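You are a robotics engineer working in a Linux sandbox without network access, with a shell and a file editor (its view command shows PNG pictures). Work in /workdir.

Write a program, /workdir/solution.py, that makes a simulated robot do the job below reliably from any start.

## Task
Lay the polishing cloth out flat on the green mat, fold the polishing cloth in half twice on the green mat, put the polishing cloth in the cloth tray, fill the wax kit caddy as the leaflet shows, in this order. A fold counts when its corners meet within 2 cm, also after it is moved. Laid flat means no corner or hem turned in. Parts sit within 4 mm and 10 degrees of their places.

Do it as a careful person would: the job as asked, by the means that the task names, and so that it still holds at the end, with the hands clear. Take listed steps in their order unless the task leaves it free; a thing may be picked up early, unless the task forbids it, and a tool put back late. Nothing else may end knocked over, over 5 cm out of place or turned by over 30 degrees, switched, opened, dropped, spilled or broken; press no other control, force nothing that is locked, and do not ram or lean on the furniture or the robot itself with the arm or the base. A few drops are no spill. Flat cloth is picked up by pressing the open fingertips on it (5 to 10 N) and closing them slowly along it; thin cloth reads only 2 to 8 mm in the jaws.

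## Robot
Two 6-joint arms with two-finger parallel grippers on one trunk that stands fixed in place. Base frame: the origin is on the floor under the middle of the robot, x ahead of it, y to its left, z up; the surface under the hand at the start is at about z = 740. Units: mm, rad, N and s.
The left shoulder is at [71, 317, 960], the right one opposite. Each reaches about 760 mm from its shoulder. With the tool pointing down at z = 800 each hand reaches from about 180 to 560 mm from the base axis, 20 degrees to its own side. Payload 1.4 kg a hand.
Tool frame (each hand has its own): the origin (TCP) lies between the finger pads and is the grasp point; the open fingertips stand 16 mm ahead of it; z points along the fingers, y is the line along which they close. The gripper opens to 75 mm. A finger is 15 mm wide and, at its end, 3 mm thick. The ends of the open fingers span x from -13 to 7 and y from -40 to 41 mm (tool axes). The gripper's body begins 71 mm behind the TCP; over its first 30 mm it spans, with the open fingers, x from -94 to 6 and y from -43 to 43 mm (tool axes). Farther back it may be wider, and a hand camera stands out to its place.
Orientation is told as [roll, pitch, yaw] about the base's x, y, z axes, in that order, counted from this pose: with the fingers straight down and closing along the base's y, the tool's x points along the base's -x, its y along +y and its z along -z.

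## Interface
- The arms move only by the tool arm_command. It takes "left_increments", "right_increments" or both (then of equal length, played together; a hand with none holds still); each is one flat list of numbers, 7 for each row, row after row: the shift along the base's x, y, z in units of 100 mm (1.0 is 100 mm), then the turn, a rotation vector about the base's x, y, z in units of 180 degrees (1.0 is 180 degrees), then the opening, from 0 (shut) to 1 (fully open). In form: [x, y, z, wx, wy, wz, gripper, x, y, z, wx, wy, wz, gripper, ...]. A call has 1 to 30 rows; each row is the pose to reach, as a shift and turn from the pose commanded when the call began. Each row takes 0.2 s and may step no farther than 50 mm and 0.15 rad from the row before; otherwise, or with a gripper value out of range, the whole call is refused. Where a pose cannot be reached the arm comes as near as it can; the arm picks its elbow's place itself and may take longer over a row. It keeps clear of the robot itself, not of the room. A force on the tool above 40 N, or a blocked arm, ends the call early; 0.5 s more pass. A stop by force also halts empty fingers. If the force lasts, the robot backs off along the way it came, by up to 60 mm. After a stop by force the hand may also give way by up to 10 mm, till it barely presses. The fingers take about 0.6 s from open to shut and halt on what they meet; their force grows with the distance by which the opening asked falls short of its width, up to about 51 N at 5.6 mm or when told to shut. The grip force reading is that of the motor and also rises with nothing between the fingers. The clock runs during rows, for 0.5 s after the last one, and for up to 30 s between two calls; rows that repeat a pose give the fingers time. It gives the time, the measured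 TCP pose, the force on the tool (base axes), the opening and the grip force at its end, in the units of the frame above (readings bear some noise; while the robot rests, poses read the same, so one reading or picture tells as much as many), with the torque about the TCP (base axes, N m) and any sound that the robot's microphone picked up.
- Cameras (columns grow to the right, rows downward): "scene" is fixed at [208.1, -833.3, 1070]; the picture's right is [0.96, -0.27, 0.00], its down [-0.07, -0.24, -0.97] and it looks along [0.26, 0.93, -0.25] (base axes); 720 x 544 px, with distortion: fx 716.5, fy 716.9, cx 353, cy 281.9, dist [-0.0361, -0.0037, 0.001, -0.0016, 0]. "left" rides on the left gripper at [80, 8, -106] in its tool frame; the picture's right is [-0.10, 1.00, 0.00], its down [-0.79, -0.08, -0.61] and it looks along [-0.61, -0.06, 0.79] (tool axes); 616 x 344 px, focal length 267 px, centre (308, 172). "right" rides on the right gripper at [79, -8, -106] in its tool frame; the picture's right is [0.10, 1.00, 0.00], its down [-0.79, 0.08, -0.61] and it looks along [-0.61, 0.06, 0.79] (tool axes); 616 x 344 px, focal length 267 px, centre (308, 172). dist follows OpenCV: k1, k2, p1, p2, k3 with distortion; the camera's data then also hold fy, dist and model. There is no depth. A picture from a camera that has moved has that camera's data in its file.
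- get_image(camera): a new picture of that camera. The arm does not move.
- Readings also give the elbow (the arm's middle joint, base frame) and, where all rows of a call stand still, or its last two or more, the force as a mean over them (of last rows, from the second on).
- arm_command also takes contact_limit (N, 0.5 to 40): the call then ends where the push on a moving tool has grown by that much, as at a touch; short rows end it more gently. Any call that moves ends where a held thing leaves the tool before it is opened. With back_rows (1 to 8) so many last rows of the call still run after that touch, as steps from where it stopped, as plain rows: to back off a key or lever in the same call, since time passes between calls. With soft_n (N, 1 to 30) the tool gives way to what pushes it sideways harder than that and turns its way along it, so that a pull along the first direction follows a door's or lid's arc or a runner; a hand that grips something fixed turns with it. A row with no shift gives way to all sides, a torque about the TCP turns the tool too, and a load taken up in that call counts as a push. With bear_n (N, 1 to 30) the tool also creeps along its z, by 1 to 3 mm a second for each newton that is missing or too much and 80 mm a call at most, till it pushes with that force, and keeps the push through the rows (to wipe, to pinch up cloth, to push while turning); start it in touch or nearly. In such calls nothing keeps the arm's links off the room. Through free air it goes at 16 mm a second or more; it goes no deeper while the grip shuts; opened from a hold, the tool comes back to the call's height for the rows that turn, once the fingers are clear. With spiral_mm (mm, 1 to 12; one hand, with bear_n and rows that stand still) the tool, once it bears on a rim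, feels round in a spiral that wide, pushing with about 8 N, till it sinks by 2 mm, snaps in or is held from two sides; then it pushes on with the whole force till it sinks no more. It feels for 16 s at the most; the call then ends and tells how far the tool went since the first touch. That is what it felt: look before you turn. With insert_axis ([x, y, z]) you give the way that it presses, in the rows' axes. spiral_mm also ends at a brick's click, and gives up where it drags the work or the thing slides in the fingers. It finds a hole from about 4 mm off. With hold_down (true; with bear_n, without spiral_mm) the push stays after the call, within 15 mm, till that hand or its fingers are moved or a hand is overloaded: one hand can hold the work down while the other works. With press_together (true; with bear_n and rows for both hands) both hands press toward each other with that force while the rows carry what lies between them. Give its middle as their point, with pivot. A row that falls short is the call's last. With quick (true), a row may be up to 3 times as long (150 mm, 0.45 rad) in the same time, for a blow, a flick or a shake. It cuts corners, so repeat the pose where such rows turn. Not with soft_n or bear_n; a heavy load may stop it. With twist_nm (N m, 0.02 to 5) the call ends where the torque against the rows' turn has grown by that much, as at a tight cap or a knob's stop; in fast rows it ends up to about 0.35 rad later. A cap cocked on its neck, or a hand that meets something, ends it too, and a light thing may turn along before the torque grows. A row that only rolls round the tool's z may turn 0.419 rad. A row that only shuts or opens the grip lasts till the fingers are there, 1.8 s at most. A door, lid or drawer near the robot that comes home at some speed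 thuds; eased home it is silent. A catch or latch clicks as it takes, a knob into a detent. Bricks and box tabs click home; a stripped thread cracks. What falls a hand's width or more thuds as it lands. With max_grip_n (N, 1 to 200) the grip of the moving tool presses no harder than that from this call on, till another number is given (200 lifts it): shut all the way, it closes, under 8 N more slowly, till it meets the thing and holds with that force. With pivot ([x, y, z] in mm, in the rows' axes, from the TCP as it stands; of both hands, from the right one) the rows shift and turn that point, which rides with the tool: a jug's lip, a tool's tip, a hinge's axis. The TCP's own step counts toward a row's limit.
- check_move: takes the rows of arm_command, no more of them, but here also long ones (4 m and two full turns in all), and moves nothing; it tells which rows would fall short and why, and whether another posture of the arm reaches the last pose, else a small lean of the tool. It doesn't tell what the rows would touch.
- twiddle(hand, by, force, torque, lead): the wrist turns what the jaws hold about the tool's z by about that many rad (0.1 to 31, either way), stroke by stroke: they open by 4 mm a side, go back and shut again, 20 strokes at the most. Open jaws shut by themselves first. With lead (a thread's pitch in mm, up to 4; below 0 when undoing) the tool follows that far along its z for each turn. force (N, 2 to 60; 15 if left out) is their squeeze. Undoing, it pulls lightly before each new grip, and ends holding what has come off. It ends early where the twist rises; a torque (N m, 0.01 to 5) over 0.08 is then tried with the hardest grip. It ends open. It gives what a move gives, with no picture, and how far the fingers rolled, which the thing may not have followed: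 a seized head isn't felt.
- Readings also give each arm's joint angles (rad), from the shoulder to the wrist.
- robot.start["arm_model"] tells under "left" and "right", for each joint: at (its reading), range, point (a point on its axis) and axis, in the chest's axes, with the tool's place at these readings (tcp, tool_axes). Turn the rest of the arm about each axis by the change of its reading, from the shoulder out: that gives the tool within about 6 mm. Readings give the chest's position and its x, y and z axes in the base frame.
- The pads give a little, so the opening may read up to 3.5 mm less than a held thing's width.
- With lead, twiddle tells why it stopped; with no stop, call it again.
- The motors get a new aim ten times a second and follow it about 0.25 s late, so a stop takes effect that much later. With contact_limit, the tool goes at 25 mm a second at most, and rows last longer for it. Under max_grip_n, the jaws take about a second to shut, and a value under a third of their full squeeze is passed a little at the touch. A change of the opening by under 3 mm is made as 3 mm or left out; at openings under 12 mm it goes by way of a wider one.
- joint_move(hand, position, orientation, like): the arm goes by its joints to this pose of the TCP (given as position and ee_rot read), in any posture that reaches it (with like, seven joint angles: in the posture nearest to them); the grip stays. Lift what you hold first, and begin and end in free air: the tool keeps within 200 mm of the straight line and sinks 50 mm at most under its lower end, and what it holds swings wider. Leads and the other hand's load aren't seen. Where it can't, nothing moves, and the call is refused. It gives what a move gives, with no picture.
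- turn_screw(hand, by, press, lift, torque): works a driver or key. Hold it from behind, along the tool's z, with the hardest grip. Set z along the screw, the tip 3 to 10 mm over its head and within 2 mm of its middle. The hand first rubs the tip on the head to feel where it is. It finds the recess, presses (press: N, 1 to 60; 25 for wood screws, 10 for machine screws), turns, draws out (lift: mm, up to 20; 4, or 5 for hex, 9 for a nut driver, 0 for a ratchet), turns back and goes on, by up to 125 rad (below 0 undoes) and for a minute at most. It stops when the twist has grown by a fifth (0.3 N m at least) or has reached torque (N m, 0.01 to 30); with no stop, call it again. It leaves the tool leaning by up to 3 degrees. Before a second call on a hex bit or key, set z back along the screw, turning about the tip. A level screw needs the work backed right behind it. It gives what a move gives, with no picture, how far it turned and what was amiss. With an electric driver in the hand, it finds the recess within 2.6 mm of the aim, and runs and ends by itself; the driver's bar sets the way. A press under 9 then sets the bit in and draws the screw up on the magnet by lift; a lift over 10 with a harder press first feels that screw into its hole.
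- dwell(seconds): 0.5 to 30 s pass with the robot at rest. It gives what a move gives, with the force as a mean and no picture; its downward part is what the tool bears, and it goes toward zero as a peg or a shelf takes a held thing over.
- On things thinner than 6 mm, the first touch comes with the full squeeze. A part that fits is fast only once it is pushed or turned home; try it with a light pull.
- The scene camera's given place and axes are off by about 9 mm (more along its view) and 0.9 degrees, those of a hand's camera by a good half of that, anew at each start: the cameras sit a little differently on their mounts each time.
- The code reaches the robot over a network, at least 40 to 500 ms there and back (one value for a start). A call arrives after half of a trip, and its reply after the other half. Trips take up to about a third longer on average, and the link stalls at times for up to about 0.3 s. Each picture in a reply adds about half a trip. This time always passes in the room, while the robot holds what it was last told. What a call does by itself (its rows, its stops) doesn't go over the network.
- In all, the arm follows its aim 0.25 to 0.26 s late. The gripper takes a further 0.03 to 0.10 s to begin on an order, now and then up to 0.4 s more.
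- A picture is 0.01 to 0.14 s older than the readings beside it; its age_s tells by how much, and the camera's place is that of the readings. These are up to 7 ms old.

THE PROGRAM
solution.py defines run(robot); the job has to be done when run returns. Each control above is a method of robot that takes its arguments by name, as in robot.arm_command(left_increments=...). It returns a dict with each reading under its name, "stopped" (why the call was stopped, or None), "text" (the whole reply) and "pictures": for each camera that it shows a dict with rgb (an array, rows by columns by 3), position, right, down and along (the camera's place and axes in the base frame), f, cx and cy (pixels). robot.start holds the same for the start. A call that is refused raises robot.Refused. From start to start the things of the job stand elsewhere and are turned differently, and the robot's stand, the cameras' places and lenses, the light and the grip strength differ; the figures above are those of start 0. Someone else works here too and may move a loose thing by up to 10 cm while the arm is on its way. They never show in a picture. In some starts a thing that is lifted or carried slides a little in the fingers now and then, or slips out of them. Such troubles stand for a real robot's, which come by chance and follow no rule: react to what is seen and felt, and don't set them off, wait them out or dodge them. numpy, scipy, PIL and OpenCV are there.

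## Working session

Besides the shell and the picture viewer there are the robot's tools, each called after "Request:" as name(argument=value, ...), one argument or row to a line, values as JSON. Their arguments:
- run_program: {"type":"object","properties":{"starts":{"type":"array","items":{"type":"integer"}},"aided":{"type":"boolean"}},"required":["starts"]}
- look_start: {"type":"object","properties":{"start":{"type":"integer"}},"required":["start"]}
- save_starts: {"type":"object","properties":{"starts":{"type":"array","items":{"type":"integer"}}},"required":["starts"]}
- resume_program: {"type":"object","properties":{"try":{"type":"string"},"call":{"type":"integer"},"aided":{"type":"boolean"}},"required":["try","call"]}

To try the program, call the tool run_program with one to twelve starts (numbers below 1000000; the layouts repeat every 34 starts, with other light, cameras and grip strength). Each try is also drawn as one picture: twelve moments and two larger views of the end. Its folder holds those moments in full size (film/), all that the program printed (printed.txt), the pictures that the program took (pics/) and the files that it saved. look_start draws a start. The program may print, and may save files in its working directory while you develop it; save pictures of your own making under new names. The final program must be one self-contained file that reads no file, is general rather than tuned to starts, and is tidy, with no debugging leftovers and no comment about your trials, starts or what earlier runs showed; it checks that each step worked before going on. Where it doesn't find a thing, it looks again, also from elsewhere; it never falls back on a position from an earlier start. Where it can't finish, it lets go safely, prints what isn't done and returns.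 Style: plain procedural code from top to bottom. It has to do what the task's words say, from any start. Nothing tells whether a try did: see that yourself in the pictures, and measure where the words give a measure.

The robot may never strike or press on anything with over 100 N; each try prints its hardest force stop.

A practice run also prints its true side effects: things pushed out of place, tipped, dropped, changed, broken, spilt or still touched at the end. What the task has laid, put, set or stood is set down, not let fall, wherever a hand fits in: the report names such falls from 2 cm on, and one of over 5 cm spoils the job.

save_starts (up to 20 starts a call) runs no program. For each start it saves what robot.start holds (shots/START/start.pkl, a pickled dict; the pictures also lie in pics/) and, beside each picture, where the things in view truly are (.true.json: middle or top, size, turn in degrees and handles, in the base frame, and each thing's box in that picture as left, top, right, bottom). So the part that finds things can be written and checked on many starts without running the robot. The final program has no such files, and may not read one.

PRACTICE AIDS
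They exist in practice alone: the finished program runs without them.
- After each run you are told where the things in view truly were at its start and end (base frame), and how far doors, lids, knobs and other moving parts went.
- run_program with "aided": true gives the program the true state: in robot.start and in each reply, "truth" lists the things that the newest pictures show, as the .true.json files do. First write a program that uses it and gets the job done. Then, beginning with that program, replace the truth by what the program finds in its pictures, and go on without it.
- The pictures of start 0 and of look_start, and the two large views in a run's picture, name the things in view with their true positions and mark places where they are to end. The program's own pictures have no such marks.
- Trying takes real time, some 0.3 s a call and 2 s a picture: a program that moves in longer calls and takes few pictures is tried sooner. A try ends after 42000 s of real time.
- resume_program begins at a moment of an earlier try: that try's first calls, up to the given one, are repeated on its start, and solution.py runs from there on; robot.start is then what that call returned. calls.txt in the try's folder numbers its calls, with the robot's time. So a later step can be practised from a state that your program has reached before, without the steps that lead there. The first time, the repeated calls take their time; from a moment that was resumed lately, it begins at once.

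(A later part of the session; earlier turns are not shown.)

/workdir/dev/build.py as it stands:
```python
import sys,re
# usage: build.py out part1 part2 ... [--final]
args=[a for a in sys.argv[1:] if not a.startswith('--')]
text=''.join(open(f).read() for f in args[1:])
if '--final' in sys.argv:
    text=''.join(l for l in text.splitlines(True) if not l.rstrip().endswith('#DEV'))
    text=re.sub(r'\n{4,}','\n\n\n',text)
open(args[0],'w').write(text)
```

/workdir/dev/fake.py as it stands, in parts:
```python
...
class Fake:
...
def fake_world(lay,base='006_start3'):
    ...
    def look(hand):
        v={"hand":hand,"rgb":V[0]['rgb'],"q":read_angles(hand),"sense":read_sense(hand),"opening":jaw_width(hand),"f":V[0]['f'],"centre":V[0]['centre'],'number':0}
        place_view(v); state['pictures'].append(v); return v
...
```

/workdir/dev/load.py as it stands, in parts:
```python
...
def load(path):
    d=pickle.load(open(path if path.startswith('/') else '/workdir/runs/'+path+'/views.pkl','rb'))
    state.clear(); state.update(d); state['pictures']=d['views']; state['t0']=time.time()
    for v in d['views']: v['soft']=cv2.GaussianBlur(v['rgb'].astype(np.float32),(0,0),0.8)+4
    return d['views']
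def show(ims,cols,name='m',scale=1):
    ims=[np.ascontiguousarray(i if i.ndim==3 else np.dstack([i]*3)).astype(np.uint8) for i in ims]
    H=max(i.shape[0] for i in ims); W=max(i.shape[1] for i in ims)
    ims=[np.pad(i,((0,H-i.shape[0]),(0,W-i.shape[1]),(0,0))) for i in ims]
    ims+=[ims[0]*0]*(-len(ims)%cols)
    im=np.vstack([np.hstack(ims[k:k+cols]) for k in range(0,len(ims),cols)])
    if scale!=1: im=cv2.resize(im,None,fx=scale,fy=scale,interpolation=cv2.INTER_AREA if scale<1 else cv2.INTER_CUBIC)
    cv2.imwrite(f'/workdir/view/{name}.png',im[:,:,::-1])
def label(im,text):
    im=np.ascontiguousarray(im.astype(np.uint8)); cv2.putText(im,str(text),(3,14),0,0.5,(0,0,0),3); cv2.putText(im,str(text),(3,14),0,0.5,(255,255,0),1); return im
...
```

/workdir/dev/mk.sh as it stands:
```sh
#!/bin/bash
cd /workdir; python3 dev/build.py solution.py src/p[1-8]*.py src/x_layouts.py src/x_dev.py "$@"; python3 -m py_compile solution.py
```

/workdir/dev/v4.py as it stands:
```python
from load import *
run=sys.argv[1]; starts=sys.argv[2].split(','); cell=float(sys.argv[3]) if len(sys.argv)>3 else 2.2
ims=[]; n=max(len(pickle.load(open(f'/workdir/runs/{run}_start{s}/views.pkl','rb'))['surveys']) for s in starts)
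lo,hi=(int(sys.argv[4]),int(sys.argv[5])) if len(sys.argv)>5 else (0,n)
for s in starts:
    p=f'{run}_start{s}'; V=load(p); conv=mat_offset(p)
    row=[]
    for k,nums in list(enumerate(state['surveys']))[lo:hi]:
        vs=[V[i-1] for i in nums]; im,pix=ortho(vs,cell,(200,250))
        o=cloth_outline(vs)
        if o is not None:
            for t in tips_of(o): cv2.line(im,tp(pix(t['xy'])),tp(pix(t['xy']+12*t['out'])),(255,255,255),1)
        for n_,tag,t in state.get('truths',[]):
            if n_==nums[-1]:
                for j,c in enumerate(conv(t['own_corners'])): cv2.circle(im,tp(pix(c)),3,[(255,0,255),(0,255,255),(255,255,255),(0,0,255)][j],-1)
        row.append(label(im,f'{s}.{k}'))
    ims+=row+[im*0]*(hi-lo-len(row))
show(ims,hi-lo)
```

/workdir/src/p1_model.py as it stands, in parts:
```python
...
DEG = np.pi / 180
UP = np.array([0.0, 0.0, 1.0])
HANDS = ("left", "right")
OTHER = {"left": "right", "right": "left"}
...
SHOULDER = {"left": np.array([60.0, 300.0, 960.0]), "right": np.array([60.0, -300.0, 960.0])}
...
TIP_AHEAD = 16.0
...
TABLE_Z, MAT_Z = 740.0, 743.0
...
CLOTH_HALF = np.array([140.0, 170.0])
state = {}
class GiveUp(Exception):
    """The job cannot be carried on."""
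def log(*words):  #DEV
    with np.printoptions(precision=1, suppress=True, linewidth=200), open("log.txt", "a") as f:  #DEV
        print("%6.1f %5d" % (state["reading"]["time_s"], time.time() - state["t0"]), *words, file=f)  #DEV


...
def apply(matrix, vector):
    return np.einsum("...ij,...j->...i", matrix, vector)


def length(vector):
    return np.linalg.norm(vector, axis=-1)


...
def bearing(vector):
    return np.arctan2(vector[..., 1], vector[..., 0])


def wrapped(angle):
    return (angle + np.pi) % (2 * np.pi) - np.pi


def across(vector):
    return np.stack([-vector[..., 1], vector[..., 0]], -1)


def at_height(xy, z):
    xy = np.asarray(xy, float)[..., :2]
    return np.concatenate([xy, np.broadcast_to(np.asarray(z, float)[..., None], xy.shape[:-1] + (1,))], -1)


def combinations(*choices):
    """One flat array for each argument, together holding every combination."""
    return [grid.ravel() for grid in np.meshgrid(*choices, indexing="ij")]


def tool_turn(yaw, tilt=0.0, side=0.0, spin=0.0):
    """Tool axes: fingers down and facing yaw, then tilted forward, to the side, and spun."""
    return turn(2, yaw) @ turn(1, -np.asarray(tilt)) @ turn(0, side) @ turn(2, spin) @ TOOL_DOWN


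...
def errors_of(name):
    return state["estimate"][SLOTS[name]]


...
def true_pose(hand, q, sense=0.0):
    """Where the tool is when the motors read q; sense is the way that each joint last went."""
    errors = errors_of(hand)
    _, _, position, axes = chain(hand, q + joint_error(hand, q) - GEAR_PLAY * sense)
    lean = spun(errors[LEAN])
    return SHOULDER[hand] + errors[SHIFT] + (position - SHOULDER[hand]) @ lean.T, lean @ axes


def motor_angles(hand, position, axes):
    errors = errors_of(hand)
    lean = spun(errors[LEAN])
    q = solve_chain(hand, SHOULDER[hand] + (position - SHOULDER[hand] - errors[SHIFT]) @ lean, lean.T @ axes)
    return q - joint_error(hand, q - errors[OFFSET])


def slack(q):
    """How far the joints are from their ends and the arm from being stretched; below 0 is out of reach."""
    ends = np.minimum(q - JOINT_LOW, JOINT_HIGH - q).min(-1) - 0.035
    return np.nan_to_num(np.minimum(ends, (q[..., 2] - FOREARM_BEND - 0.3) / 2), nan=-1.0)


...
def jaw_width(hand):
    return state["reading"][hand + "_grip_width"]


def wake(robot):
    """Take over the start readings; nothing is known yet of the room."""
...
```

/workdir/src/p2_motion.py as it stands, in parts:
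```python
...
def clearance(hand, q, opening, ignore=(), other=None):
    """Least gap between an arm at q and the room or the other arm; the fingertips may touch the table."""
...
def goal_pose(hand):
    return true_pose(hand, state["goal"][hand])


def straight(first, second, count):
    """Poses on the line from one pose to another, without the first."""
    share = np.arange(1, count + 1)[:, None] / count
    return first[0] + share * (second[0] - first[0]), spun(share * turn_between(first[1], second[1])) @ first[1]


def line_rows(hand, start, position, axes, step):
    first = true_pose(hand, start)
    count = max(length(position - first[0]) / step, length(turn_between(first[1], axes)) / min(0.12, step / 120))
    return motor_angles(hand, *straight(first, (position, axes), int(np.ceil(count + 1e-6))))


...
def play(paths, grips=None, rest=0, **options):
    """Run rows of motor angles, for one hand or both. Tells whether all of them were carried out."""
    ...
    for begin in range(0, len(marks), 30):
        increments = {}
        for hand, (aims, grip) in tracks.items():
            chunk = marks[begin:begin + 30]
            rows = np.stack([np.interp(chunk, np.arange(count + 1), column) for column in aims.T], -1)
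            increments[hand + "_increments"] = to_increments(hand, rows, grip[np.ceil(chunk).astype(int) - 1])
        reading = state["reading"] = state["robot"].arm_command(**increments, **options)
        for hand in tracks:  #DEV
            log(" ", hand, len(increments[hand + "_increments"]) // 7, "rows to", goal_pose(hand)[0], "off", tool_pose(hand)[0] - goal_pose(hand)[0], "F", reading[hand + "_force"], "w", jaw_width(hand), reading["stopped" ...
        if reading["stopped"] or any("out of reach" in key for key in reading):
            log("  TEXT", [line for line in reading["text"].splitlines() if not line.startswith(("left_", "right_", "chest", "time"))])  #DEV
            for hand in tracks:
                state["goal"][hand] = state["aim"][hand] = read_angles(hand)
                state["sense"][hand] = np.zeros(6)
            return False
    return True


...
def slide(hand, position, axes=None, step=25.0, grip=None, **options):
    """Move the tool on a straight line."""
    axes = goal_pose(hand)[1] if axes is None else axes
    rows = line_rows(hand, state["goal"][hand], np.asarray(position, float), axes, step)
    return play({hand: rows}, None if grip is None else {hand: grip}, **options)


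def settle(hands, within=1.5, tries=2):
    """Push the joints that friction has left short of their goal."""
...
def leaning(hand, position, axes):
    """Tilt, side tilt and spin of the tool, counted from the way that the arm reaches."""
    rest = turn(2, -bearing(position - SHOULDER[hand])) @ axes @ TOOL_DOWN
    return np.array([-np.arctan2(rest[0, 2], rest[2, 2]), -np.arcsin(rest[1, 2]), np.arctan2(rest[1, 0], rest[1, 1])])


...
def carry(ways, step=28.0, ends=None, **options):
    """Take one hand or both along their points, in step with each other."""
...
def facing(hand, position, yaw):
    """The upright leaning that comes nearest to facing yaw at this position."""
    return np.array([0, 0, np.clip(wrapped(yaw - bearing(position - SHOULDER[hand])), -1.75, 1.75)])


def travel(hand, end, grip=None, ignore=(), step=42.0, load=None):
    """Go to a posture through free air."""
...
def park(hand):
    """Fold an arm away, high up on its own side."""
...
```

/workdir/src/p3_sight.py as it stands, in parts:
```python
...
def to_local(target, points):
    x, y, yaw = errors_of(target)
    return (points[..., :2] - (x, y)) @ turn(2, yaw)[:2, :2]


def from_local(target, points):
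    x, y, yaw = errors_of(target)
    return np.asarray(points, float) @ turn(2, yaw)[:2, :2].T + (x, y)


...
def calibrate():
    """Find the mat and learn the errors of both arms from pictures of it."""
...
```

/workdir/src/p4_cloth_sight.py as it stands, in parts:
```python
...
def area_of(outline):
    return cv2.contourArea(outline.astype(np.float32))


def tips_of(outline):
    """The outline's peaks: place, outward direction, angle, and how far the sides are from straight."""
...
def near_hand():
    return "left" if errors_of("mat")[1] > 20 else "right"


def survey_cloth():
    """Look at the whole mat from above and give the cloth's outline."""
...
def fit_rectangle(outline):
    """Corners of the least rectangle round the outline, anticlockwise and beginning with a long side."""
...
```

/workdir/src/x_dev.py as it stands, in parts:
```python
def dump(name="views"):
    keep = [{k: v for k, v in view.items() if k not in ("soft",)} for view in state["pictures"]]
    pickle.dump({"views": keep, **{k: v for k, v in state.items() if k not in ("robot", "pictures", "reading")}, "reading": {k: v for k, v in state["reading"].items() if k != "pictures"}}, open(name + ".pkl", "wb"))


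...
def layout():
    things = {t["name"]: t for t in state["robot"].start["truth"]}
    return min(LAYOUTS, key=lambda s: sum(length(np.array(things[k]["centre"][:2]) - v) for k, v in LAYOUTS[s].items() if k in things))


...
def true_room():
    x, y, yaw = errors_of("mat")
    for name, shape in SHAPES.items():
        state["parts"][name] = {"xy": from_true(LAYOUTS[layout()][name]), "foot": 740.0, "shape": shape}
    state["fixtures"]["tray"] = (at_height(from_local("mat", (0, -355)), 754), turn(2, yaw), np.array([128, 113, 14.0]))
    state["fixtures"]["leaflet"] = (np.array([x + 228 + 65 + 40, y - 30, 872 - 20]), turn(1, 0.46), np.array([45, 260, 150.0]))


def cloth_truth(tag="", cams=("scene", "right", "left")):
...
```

```bash
cd /workdir/dev; sed -i 's/"stopped", "truth"))\]/"stopped", "truth", "left joints", "right joints"))]/' ../src/p2_motion.py; sed -i 's/if not line.startswith(("left_", "right_", "chest", "time"))/if not line.startswith(("left_", "right_", "chest", "time", "left joints", "right joints"))/' ../src/p2_motion.py
cat > v5.py <<'EOF'
from load import *
ims=[];ok=0;n=0;good=[]
for p in sorted(glob.glob(f'/workdir/runs/{sys.argv[1]}_start*/views.pkl')):
    V=load(p)
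    for i,v in enumerate(V):
        if v.get('tag')=='lifted':
            b=[u for u in V[:i] if u.get('tag')=='pinch' and u['hand']==v['hand']][-1]
            t=leaning(b['hand'],*true_pose(b['hand'],b['q']))
            pair=np.hstack([b['rgb'][70:250,200:440],v['rgb'][70:250,200:440]])
            n+=1
            if v['opening']<0.6: ims.append(label(pair,p.split('/')[-2][4:]+' #%d t%d w%.1f'%(b['number'],t[0]/DEG,v['opening'])))
            else: good.append(label(pair,p.split('/')[-2][4:]+' #%d t%d w%.1f'%(b['number'],t[0]/DEG,v['opening'])))
print(n,len(ims)); show(ims[:21],3); show(good[::4][:21],3,'m2')
EOF
python3 v5.py 007
```

```text
120 17
```

View /workdir/view/m.png

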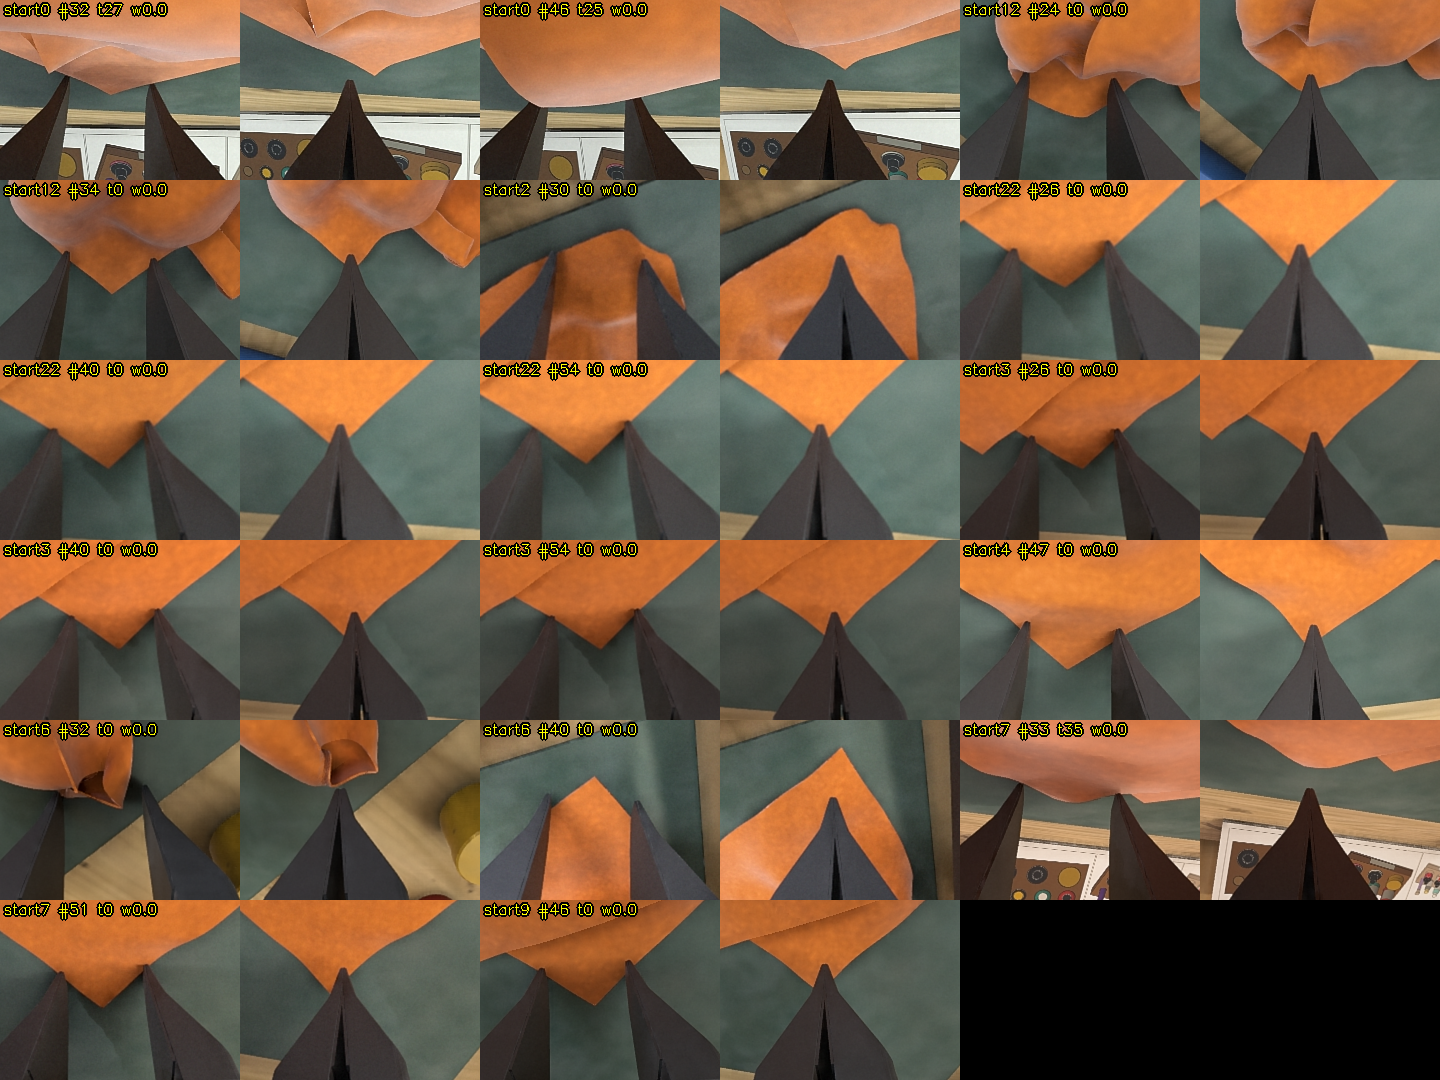

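```bash
cd /workdir/dev; python3 v4.py 007 6,7,9,12,22,27 1.9 1 7; for s in 9 12 27; do echo == $s; grep -E "ACT|TRUTH hanging" ../runs/007_start$s/log.txt | cut -c14-150; grep -B1 "TRUTH hanging" ../runs/007_start$s/log.txt | grep -o " w [0-9.]*" | tr '\n' ' '; done
```

```text
== 9
ACT tail [-125.2  -12.8]
TRUTH hanging [[72, -229, 121], [9, -234, 211], [22, -204, 382], [-9, -197, 217]] open 0.12 top 442.0 sides [110. 174. 168. 130.] diag [2
ACT tail [ 55.6 -90.8]
TRUTH hanging [[-3, -201, 395], [0, -224, 163], [42, -155, 62], [60, -180, 222]] open 0.1 top 437.0 sides [233. 129. 163. 185.] diag [339
ACT tail [  6.4 -69.3]
TRUTH hanging [[-6, -105, 167], [-3, -210, 403], [16, -229, 368], [-15, -160, 428]] open 0.11 top 438.0 sides [258.  44.  97. 267.] diag 
ACT tail [-121.3  -61.8]
TRUTH hanging [[-9, -160, 375], [54, -103, 318], [63, -156, 185], [-20, -162, 332]] open 0.09 top 474.0 sides [102. 143. 169.  44.] diag 
ACT tail [ 21.5 -60.5]
TRUTH hanging [[-5, -208, 29], [19, -211, 219], [-16, -214, 437], [15, -146, 144]] open 0.1 top 441.0 sides [192. 221. 302. 132.] diag [4
ACT diagonal 433.66671175603835
TRUTH hanging [[156, -216, 278], [168, 11, 151], [144, 179, 307], [166, -48, 76]] open 0.29 top 310.0 sides [260. 231. 325. 263.] diag [3
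ACT edge False [array([75.4, 75.9]), array([-113.6, -221. ])] [np.float64(5.3), np.float64(5.1)]
 w 3.0  w 2.5  w 3.8  w 5.5  w 2.5  w 2.0 == 12
ACT tail [ -79.4 -139.4]
TRUTH hanging [[84, -184, 88], [26, -229, 183], [-10, -203, 366], [29, -251, 196]] open 0.11 top 440.0 sides [120. 188. 181. 138.] diag [
ACT tail [  82.7 -123.2]
TRUTH hanging [[-4, -220, 418], [84, -139, 167], [-97, -164, 51], [60, -154, 192]] open 0.13 top 440.0 sides [278. 216. 211. 244.] diag [
ACT tail [ -28.  -142.6]
ACT tail [ -25.4 -143. ]
TRUTH hanging [[37, -195, 115], [-2, -242, 266], [-26, -244, 347], [-49, -223, 125]] open 0.11 top 433.0 sides [163.  85. 224.  91.] diag
ACT tail [ -52.9 -122.7]
ACT tail [ -49.4 -121.3]
TRUTH hanging [[0, -242, 205], [0, -111, 1], [-28, -204, 109], [-10, -224, 433]] open 0.16 top 433.0 sides [242. 145. 325. 229.] diag [10
ACT tail [ -44.1 -166.3]
TRUTH hanging [[85, -205, 229], [-28, -222, 349], [61, -183, 160], [-36, -175, 40]] open 0.14 top 425.0 sides [166. 213. 155. 226.] diag 
 w 2.2  w 4.0  w 2.0  w 2.2  w 1.3 == 27
ACT tail [-164.2   -4.6]
TRUTH hanging [[69, -197, 95], [21, -264, 186], [14, -199, 396], [-20, -231, 207]] open 0.11 top 446.0 sides [123. 220. 195. 147.] diag [
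ACT tail [  89.1 -105.5]
TRUTH hanging [[-10, -188, 417], [-17, -189, 187], [47, -129, 83], [-35, -178, 204]] open 0.11 top 443.0 sides [230. 136. 154. 215.] diag
ACT tail [  91.9 -102.4]
TRUTH hanging [[-108, -150, 133], [-46, -174, 221], [12, -175, 395], [-47, -155, 201]] open 0.12 top 450.0 sides [110. 183. 204.  91.] di
ACT tail [ 88.8 -10.7]
TRUTH hanging [[-120, -250, 264], [-132, -240, 319], [-150, -151, 152], [-51, -194, 134]] open 0.14 top 434.0 sides [ 57. 190. 109. 157.]
ACT tail [-158.2  -36.7]
TRUTH hanging [[-26, -189, 51], [82, -214, 224], [-5, -220, 419], [18, -227, 140]] open 0.11 top 440.0 sides [205. 214. 280. 106.] diag [
ACT tail [ -60.3 -168.3]
TRUTH hanging [[-9, -221, 420], [-14, -195, 141], [21, -109, 61], [17, -198, 231]] open 0.13 top 439.0 sides [280. 123. 192. 192.] diag [
ACT tail [ 44.1 -91.1]
TRUTH hanging [[57, -134, 15], [80, -221, 176], [-23, -225, 427], [11, -229, 146]] open 0.1 top 427.0 sides [184. 271. 283. 168.] diag [4
 w 2.7  w 3.0  w 2.4  w 2.7  w 1.8  w 3.9  w 2.4 
```

View /workdir/view/m.png

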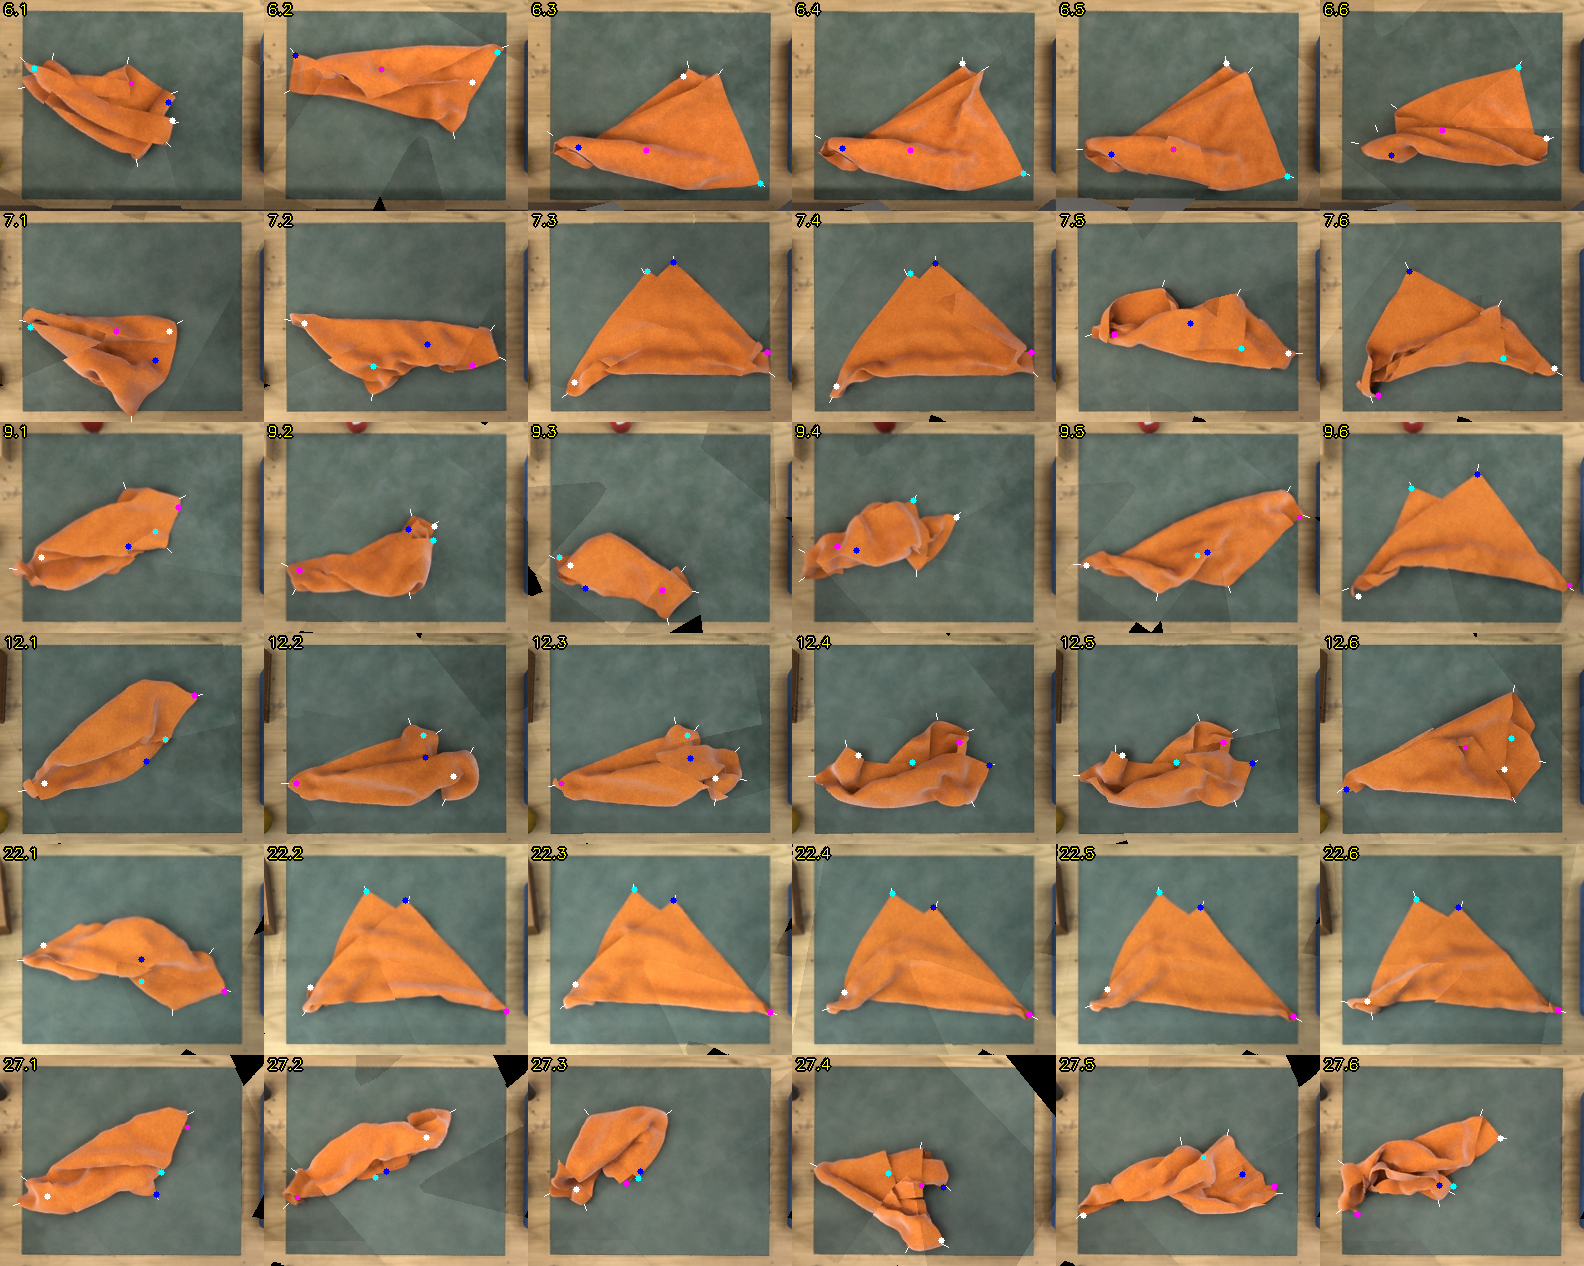

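```bash
cd /workdir; cat > src/p5_cloth.py <<'EOF'
# ---------------------------------------------------------------- handling the cloth

def plan_pinch(hand, xy, yaw, opening, other=None, leeway=90, later=None):
    """The best pose to pinch cloth at xy with the fingers facing yaw or its opposite, as (cost, position, axes); or None.

    later tells where the hand is to go with the cloth and by how much it is to turn it.
    """
    change, flip, tilt = combinations(np.arange(-leeway, leeway + 1, 10) * DEG, [0, np.pi], np.arange(-40, 43, 4) * DEG)
    axes = tool_turn(yaw + change + flip, tilt)
    touch = np.c_[5.5 * np.clip(tilt * 20, -1, 1), 0 * tilt, 0 * tilt + TIP_AHEAD]
    positions = at_height(xy, MAT_Z + 3) - apply(axes, touch)
    q, above, below = (motor_angles(hand, positions + rise * UP, axes) for rise in (0, 50, -12))
    gap = np.minimum(*(clearance(hand, angles, opening, ("arm",) if other is None else (), other) for angles in (q, above)))
    cost = np.abs(tilt) + np.abs(change) + 0.15 * np.abs(q[:, 5]) + np.maximum(25 - gap, 0) / 25
    if later is not None:
        cost += 0.5 * np.maximum(np.abs(wrapped(yaw + change + flip + later[1] - bearing(later[0] - SHOULDER[hand]))) - 1.75, 0)
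    cost[(np.minimum(slack(above), slack(below)) < 0.01) | (gap < 8)] = np.inf
    best = np.argmin(cost)
    return (cost[best], positions[best], axes[best]) if np.isfinite(cost[best]) else None


def pinch(plans, opening, press=12.0, still=None):
    """Press the open fingertips on the cloth and close them along it. Tells whether every hand holds cloth.

    still gives, for a hand, the side on which its finger is to stay in place.
    """
    for hand in sorted(plans, key=lambda name: name != near_hand()):
        _, position, axes = plans[hand]
        travel(hand, motor_angles(hand, position + 50 * UP, axes), opening)
        state["holding"][hand] = True
    play({hand: line_rows(hand, state["goal"][hand], position + 10 * UP, axes, 16) for hand, (_, position, axes) in plans.items()})
    settle(plans, 2.0, 1)
    play({hand: line_rows(hand, state["goal"][hand], position - press * UP, axes, 8) for hand, (_, position, axes) in plans.items()})
    for hand in plans:  #DEV
        look(hand)["tag"] = "pinch"  #DEV
    ends = {}
    for hand, (_, position, axes) in plans.items():
        side = np.sign(axes[:2, 1] @ still[hand]) if still else 0
        ends[hand] = position + side * axes[:, 1] * opening / 2
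    for _ in range(3):
        count = int(min(jaw_width(hand) for hand in plans) / 5) + 1
        if play({hand: motor_angles(hand, *straight(goal_pose(hand), (ends[hand] - (press - 2) * UP, plans[hand][2]), count)) for hand in plans},
                {hand: np.linspace(jaw_width(hand), 0, count + 1)[1:] for hand in plans}, rest=1):
            break
    for hand in plans:  #DEV
        look(hand)["tag"] = "shut"  #DEV
    carry({hand: [ends[hand] + 35 * UP] for hand in plans}, 14, {hand: leaning(hand, ends[hand], plans[hand][2]) for hand in plans})
    for hand in plans:  #DEV
        look(hand)["tag"] = "lifted"  #DEV
    log("PINCHED", [jaw_width(hand) for hand in plans])  #DEV
    return holds(plans)


def holds(hands):
    return all(jaw_width(hand) > 0.6 for hand in hands)


def let_go(away=None, opening=30.0):
    """Open the hands that hold the cloth and draw them up."""
    hands = list(state["holding"])
    play({}, {hand: [opening] for hand in hands})
    poses = {hand: goal_pose(hand) for hand in hands}
    away = away or {hand: np.zeros(3) for hand in hands}
    carry({hand: [position + away[hand] + 25 * UP, position + away[hand] + 80 * UP] for hand, (position, _) in poses.items()}, 22,
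          {hand: leaning(hand, *pose) for hand, pose in poses.items()})
    state["holding"].clear()


def on_mat(x, y, height):
    return at_height(from_local("mat", (x, y)), MAT_Z + TIP_AHEAD + height)


def yaw_of(axes):
    return bearing(axes[:, 1]) - np.pi / 2


def grip_for(tip):
    """How far in from a tip to pinch, and how wide."""
    return (40, 66.0) if tip["angle"] > 75 * DEG else (30, 50.0)


def draw_out(tip):
    """Lift the cloth by one tip and drag it across the mat, so that a true corner trails behind."""
    middle = errors_of("mat")[:2]
    x = np.clip(380 - middle[0], -60, 20)
    inset, opening = grip_for(tip)
    for hand in sorted(HANDS, key=lambda name: (name == "left") == (middle[1] < 75)):
        slant = 50 if hand == "left" else -50
        start, end = on_mat(x - slant, max(-370, -260 - middle[1]) if hand == "left" else -370, 420), on_mat(x + slant, 185, 10)
        turning = np.pi / 2 - bearing(tip["out"])
        plan = plan_pinch(hand, tip["xy"] - inset * tip["out"], bearing(tip["out"]), opening, later=(end, turning))
        if plan:
            break
    else:
        raise GiveUp("the cloth lies out of reach")
    park(OTHER[hand])
    if pinch({hand: plan}, opening):
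        here = goal_pose(hand)[0]
        carry({hand: [at_height(here, MAT_Z + 250), start + 25 * UP]}, 34)
        cloth_truth("hanging")  #DEV
        carry({hand: [start, at_height(start * 0.35 + end * 0.65, MAT_Z + 175), end]}, 28, {hand: facing(hand, end, yaw_of(plan[2]) + turning)})
    let_go()


def plan_pair(first, second, opening, outward=None):
    """Pinches for both hands at two tips, as (cost, tips, plans); or None."""
    best = None
    for tips in (dict(zip(HANDS, (first, second))), dict(zip(HANDS, (second, first)))):
        plans = {}
        for hand in HANDS:
            tip, sign = tips[hand], 1 if hand == "left" else -1
            other = motor_angles("left", *plans["left"][1:]) if plans.get("left") else None
            turning = wrapped(np.pi / 2 - bearing(tips["left"]["xy"] - tips["right"]["xy"]))
            plans[hand] = plan_pinch(hand, tip["xy"] - grip_for(tip)[0] * tip["out"], bearing(tip["out"]), opening, other, later=(on_mat(0, sign * 150, 0), turning))
        if all(plans.values()):
            cost = plans["left"][0] + plans["right"][0] + 3 * (tips["left"]["xy"][1] < tips["right"]["xy"][1])
            if best is None or cost < best[0]:
                best = (cost, tips, plans)
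    return best


def lift_and_lay(pair, opening, depth, start_x, end_x):
    """Lift the cloth with both hands till it hangs free, then lay it down along x."""
    _, tips, plans = pair
    line = tips["left"]["xy"] - tips["right"]["xy"]
    turning = wrapped(np.pi / 2 + errors_of("mat")[2] - bearing(line))
    if pinch(plans, opening, still={"left": -line, "right": line}):
        span = length(goal_pose("left")[0] - goal_pose("right")[0]) + 8
        sides = {"left": span / 2 - 8, "right": -span / 2 - 8}
        start_x = max(start_x, 190 - errors_of("mat")[0])
        way = np.sign(end_x - start_x)
        tops = {hand: on_mat(start_x, sides[hand], depth + 65) for hand in HANDS}
        carry({hand: [at_height(goal_pose(hand)[0] * 0.7 + tops[hand] * 0.3, MAT_Z + 0.7 * depth), tops[hand]] for hand in HANDS}, 32)
        cloth_truth("hanging")  #DEV
        ends = {hand: on_mat(end_x, sides[hand], 8) for hand in HANDS}
        carry({hand: [on_mat(start_x, sides[hand], depth + 15), on_mat(end_x - way * 45, sides[hand], 30), ends[hand]] for hand in HANDS}, 24,
              {hand: facing(hand, ends[hand], yaw_of(plans[hand][2]) + turning) for hand in HANDS})
        cloth_truth("held")  #DEV
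        for hand in plans:  #DEV
            look(hand)["tag"] = "held"  #DEV
    let_go()


def lies_flat(outline):
    corners = fit_rectangle(outline)
    sides = length(corners[1:3] - corners[:2])
    missing = length(outline - corners[:, None]).min(1)
    log("rectangle", to_local("mat", corners).round().tolist(), "sides", sides, "missing", missing, "area %.3f" % (area_of(outline) / (4 * CLOTH_HALF.prod())))  #DEV
    return np.all(np.abs(sides - 2 * CLOTH_HALF[::-1]) < 14) and missing.max() < 15 and area_of(outline) > 0.93 * 4 * CLOTH_HALF.prod()


def flaw(tip):
    """How unlike a true corner of the cloth a tip looks."""
    return max(0, tip["angle"] - 95 * DEG) / (15 * DEG) + max(0, 85 * DEG - tip["angle"]) / (40 * DEG) + tip["crooked"] / 3


def spread_cloth():
    """Work the cloth open until it lies flat on the mat. Gives its outline."""
    last = None
    for _ in range(7):
        outline = survey_cloth()
        cloth_truth("survey", ("left", "right", "scene"))  #DEV
        if last == "diagonal" and "battery" not in state:  #DEV
            outline = battery(outline)  #DEV
        if lies_flat(outline):
            return outline
        tips = tips_of(outline)
        share = area_of(outline) / (4 * CLOTH_HALF.prod())
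        log("tips", [(*to_local("mat", tip["xy"]).round().astype(int).tolist(), int(tip["angle"] / DEG), round(float(tip["crooked"]), 1)) for tip in tips])  #DEV
        pairs = [(length(a["xy"] - b["xy"]), a, b) for a, b in itertools.combinations(tips, 2)]
        edges = sorted([(abs(span - 338) / 12 + flaw(a) + flaw(b), a, b) for span, a, b in pairs if 300 < span < 365], key=lambda edge: edge[0])
        longest = max(pairs, key=lambda pair: pair[0])
        pair = None
        if edges and (last in ("diagonal", "edge") or share > 0.6):
            options = [(cost, plan_pair(a, b, 66.0)) for cost, a, b in edges[:3]]
            options = [(cost + 1.5 * pair[0], pair) for cost, pair in options if pair]
            if options:
                pair = min(options, key=lambda option: option[0])[1]
                last = "edge"
                left, right = (pair[1][hand]["xy"] for hand in HANDS)
                way = np.sign((outline.mean(0) - right) @ across(left - right))
                shift = np.clip(420 - errors_of("mat")[0], -20, 20)
                log("ACT edge", way, [to_local("mat", tip["xy"]) for tip in pair[1].values()], [round(option[0], 1) for option in options])  #DEV
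                lift_and_lay(pair, 66.0, 265, shift - way * 190, shift + way * 125)
        if not pair and longest[0] > 380:
            pair = plan_pair(*longest[1:], 60.0)
            if pair:
                last = "diagonal"
                log("ACT diagonal", longest[0])  #DEV
                lift_and_lay(pair, 60.0, 216, 170, -110)
        if not pair:
            if last == "tail":
                held = max(tips, key=lambda tip: tip["xy"][1])
                tip = max(tips, key=lambda tip: length(tip["xy"] - held["xy"]) - 10 * flaw(tip))
            else:
                tip = max(tips, key=lambda tip: length(tip["xy"] - outline.mean(0)) - 25 * flaw(tip))
            last = "tail"
            log("ACT tail", to_local("mat", tip["xy"]))  #DEV
            draw_out(tip)
    raise GiveUp("the cloth would not lie flat")


EOF
cat > dev/e6.py <<'EOF'
# closing angle from the bisector, inset along it, offset across it, opening, press, which finger stays (1 outer, -1 inner)
TRIALS = [(90, 24, 0, 45, 12, 0), (0, 35, 0, 45, 12, -1), (90, 32, 0, 45, 12, 0), (0, 20, 0, 60, 12, -1), (90, 32, 0, 45, 6, 0), (45, 33, 16, 50, 12, -1),
          (90, 24, 0, 75, 12, 0), (0, 45, 0, 60, 12, -1), (90, 45, 0, 75, 12, 0), (45, 21, 0, 60, 12, 1), (90, 25, 0, 30, 12, 0), (0, 25, 0, 30, 12, -1)]


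def battery(outline):
    state["battery"] = []
    order = [0, 1, 2, 3, 4, 5, 6, 7, 9, 12, 22, 27].index(layout())
    for k in range(4):
        number = (order * 5 + k * 3 + k // 4) % 12
        angle, inset, side, opening, press, keep = TRIALS[number]
        tips = [t for t in tips_of(outline) if 78 * DEG < t["angle"] < 105 * DEG and t["crooked"] < 2.5 and to_local("mat", t["xy"])[0] > 20]
        if not tips:
            break
        tip = max(tips, key=lambda t: t["xy"][0])
        hand = near_hand()
        xy = tip["xy"] - inset * tip["out"] - side * across(tip["out"])
        plan = plan_pinch(hand, xy, bearing(tip["out"]) + (angle - 90) * DEG, opening, leeway=0)
        if plan is None:
            log("TRIAL", number, "no plan")
            continue
        first = len(state["pictures"])
        held = pinch({hand: plan}, opening, press, {hand: keep * tip["out"]} if keep else None)
        width = jaw_width(hand)
        log("TRIAL", number, TRIALS[number], "held", width, "tilt", leaning(hand, *plan[1:])[0] / DEG)
        slide(hand, goal_pose(hand)[0] - 32 * UP, None, 16)
        let_go()
        outline = survey_cloth()
        state["battery"].append((number, first, width, tip, state["surveys"].pop()))
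    return outline


def run(robot):
    wake(robot)
    try:
        calibrate()
        true_room()
        state["floor"] = 870
        log("layout", layout())
        outline = spread_cloth()
        log("FLAT")
    except GiveUp as e:
        log("GIVEUP", e)
    finally:
        dump()
EOF
dev/mk.sh dev/e6.py; cd dev; cat > t3.py <<'EOF'
from fake import *
def tip(x,y,a): return {'xy':from_local('mat',(x,y)),'out':np.array([np.cos(a*DEG),np.sin(a*DEG)]),'angle':1.57}
for lay in [int(a) for a in sys.argv[1:]]:
    fake_world(lay); out=[]
    def attempt(name,f):
        t=time.time(); t0=state['robot'].t
        survey_cloth()
        try: f(); out.append('%s %.0f/%.1f'%(name,state['robot'].t-t0,time.time()-t))
        except (GiveUp,TypeError,ValueError) as e: out.append('%s FAIL %s'%(name,e)); state['holding'].clear()
    attempt('tail0',lambda:draw_out(tip(-130,-50,220)))
    attempt('tail1',lambda:draw_out(tip(-30,-200,-90)))
    attempt('diag',lambda:lift_and_lay(plan_pair(tip(-30,-200,-90),tip(0,200,90),60.),60.,216,170,-110))
    sh=np.clip(420 - errors_of("mat")[0], -20, 20)
    attempt('edge',lambda:lift_and_lay(plan_pair(tip(110,50,0),tip(-115,-205,-120),66.),66.,265,-190+sh,125+sh))
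    attempt('near',lambda:lift_and_lay(plan_pair(tip(-140+sh,-178,-135),tip(-140+sh,162,135),66.),66.,265,190+sh,-125+sh))
    print(lay,errors_of('mat')[:2],out)
EOF
rm -f /tmp/log.txt; python3 t3.py 0 1 2 4 6 9 22 27; grep "NO WAY" /tmp/log.txt
```

```text
0 [440. 100.] ['tail0 42/1.0', 'tail1 37/0.9', 'diag 35/1.7', 'edge 44/1.9', 'near 42/1.7']
1 [ 490. -200.] ['tail0 37/0.9', 'tail1 36/0.8', 'diag 35/1.7', 'edge FAIL cannot unpack non-iterable NoneType object', 'near 38/1.8']
2 [340. 150.] ['tail0 37/0.9', 'tail1 36/0.9', 'diag 34/1.6', 'edge 37/1.7', 'near 41/1.8']
4 [ 390. -100.] ['tail0 36/0.9', 'tail1 35/0.8', 'diag 39/1.6', 'edge FAIL a pose is out of reach', 'near 43/1.7']
6 [340.   0.] ['tail0 38/0.9', 'tail1 33/0.8', 'diag 37/1.7', 'edge 42/1.6', 'near 39/1.7']
9 [440.   0.] ['tail0 39/0.9', 'tail1 33/0.9', 'diag 39/1.7', 'edge 43/1.8', 'near 41/1.7']
22 [440. 250.] ['tail0 36/0.9', 'tail1 35/0.9', 'diag FAIL a pose is out of reach', 'edge 40/1.8', 'near 40/1.8']
27 [490.   0.] ['tail0 38/0.9', 'tail1 31/0.9', 'diag 39/1.8', 'edge 43/1.9', 'near 42/1.8']
```

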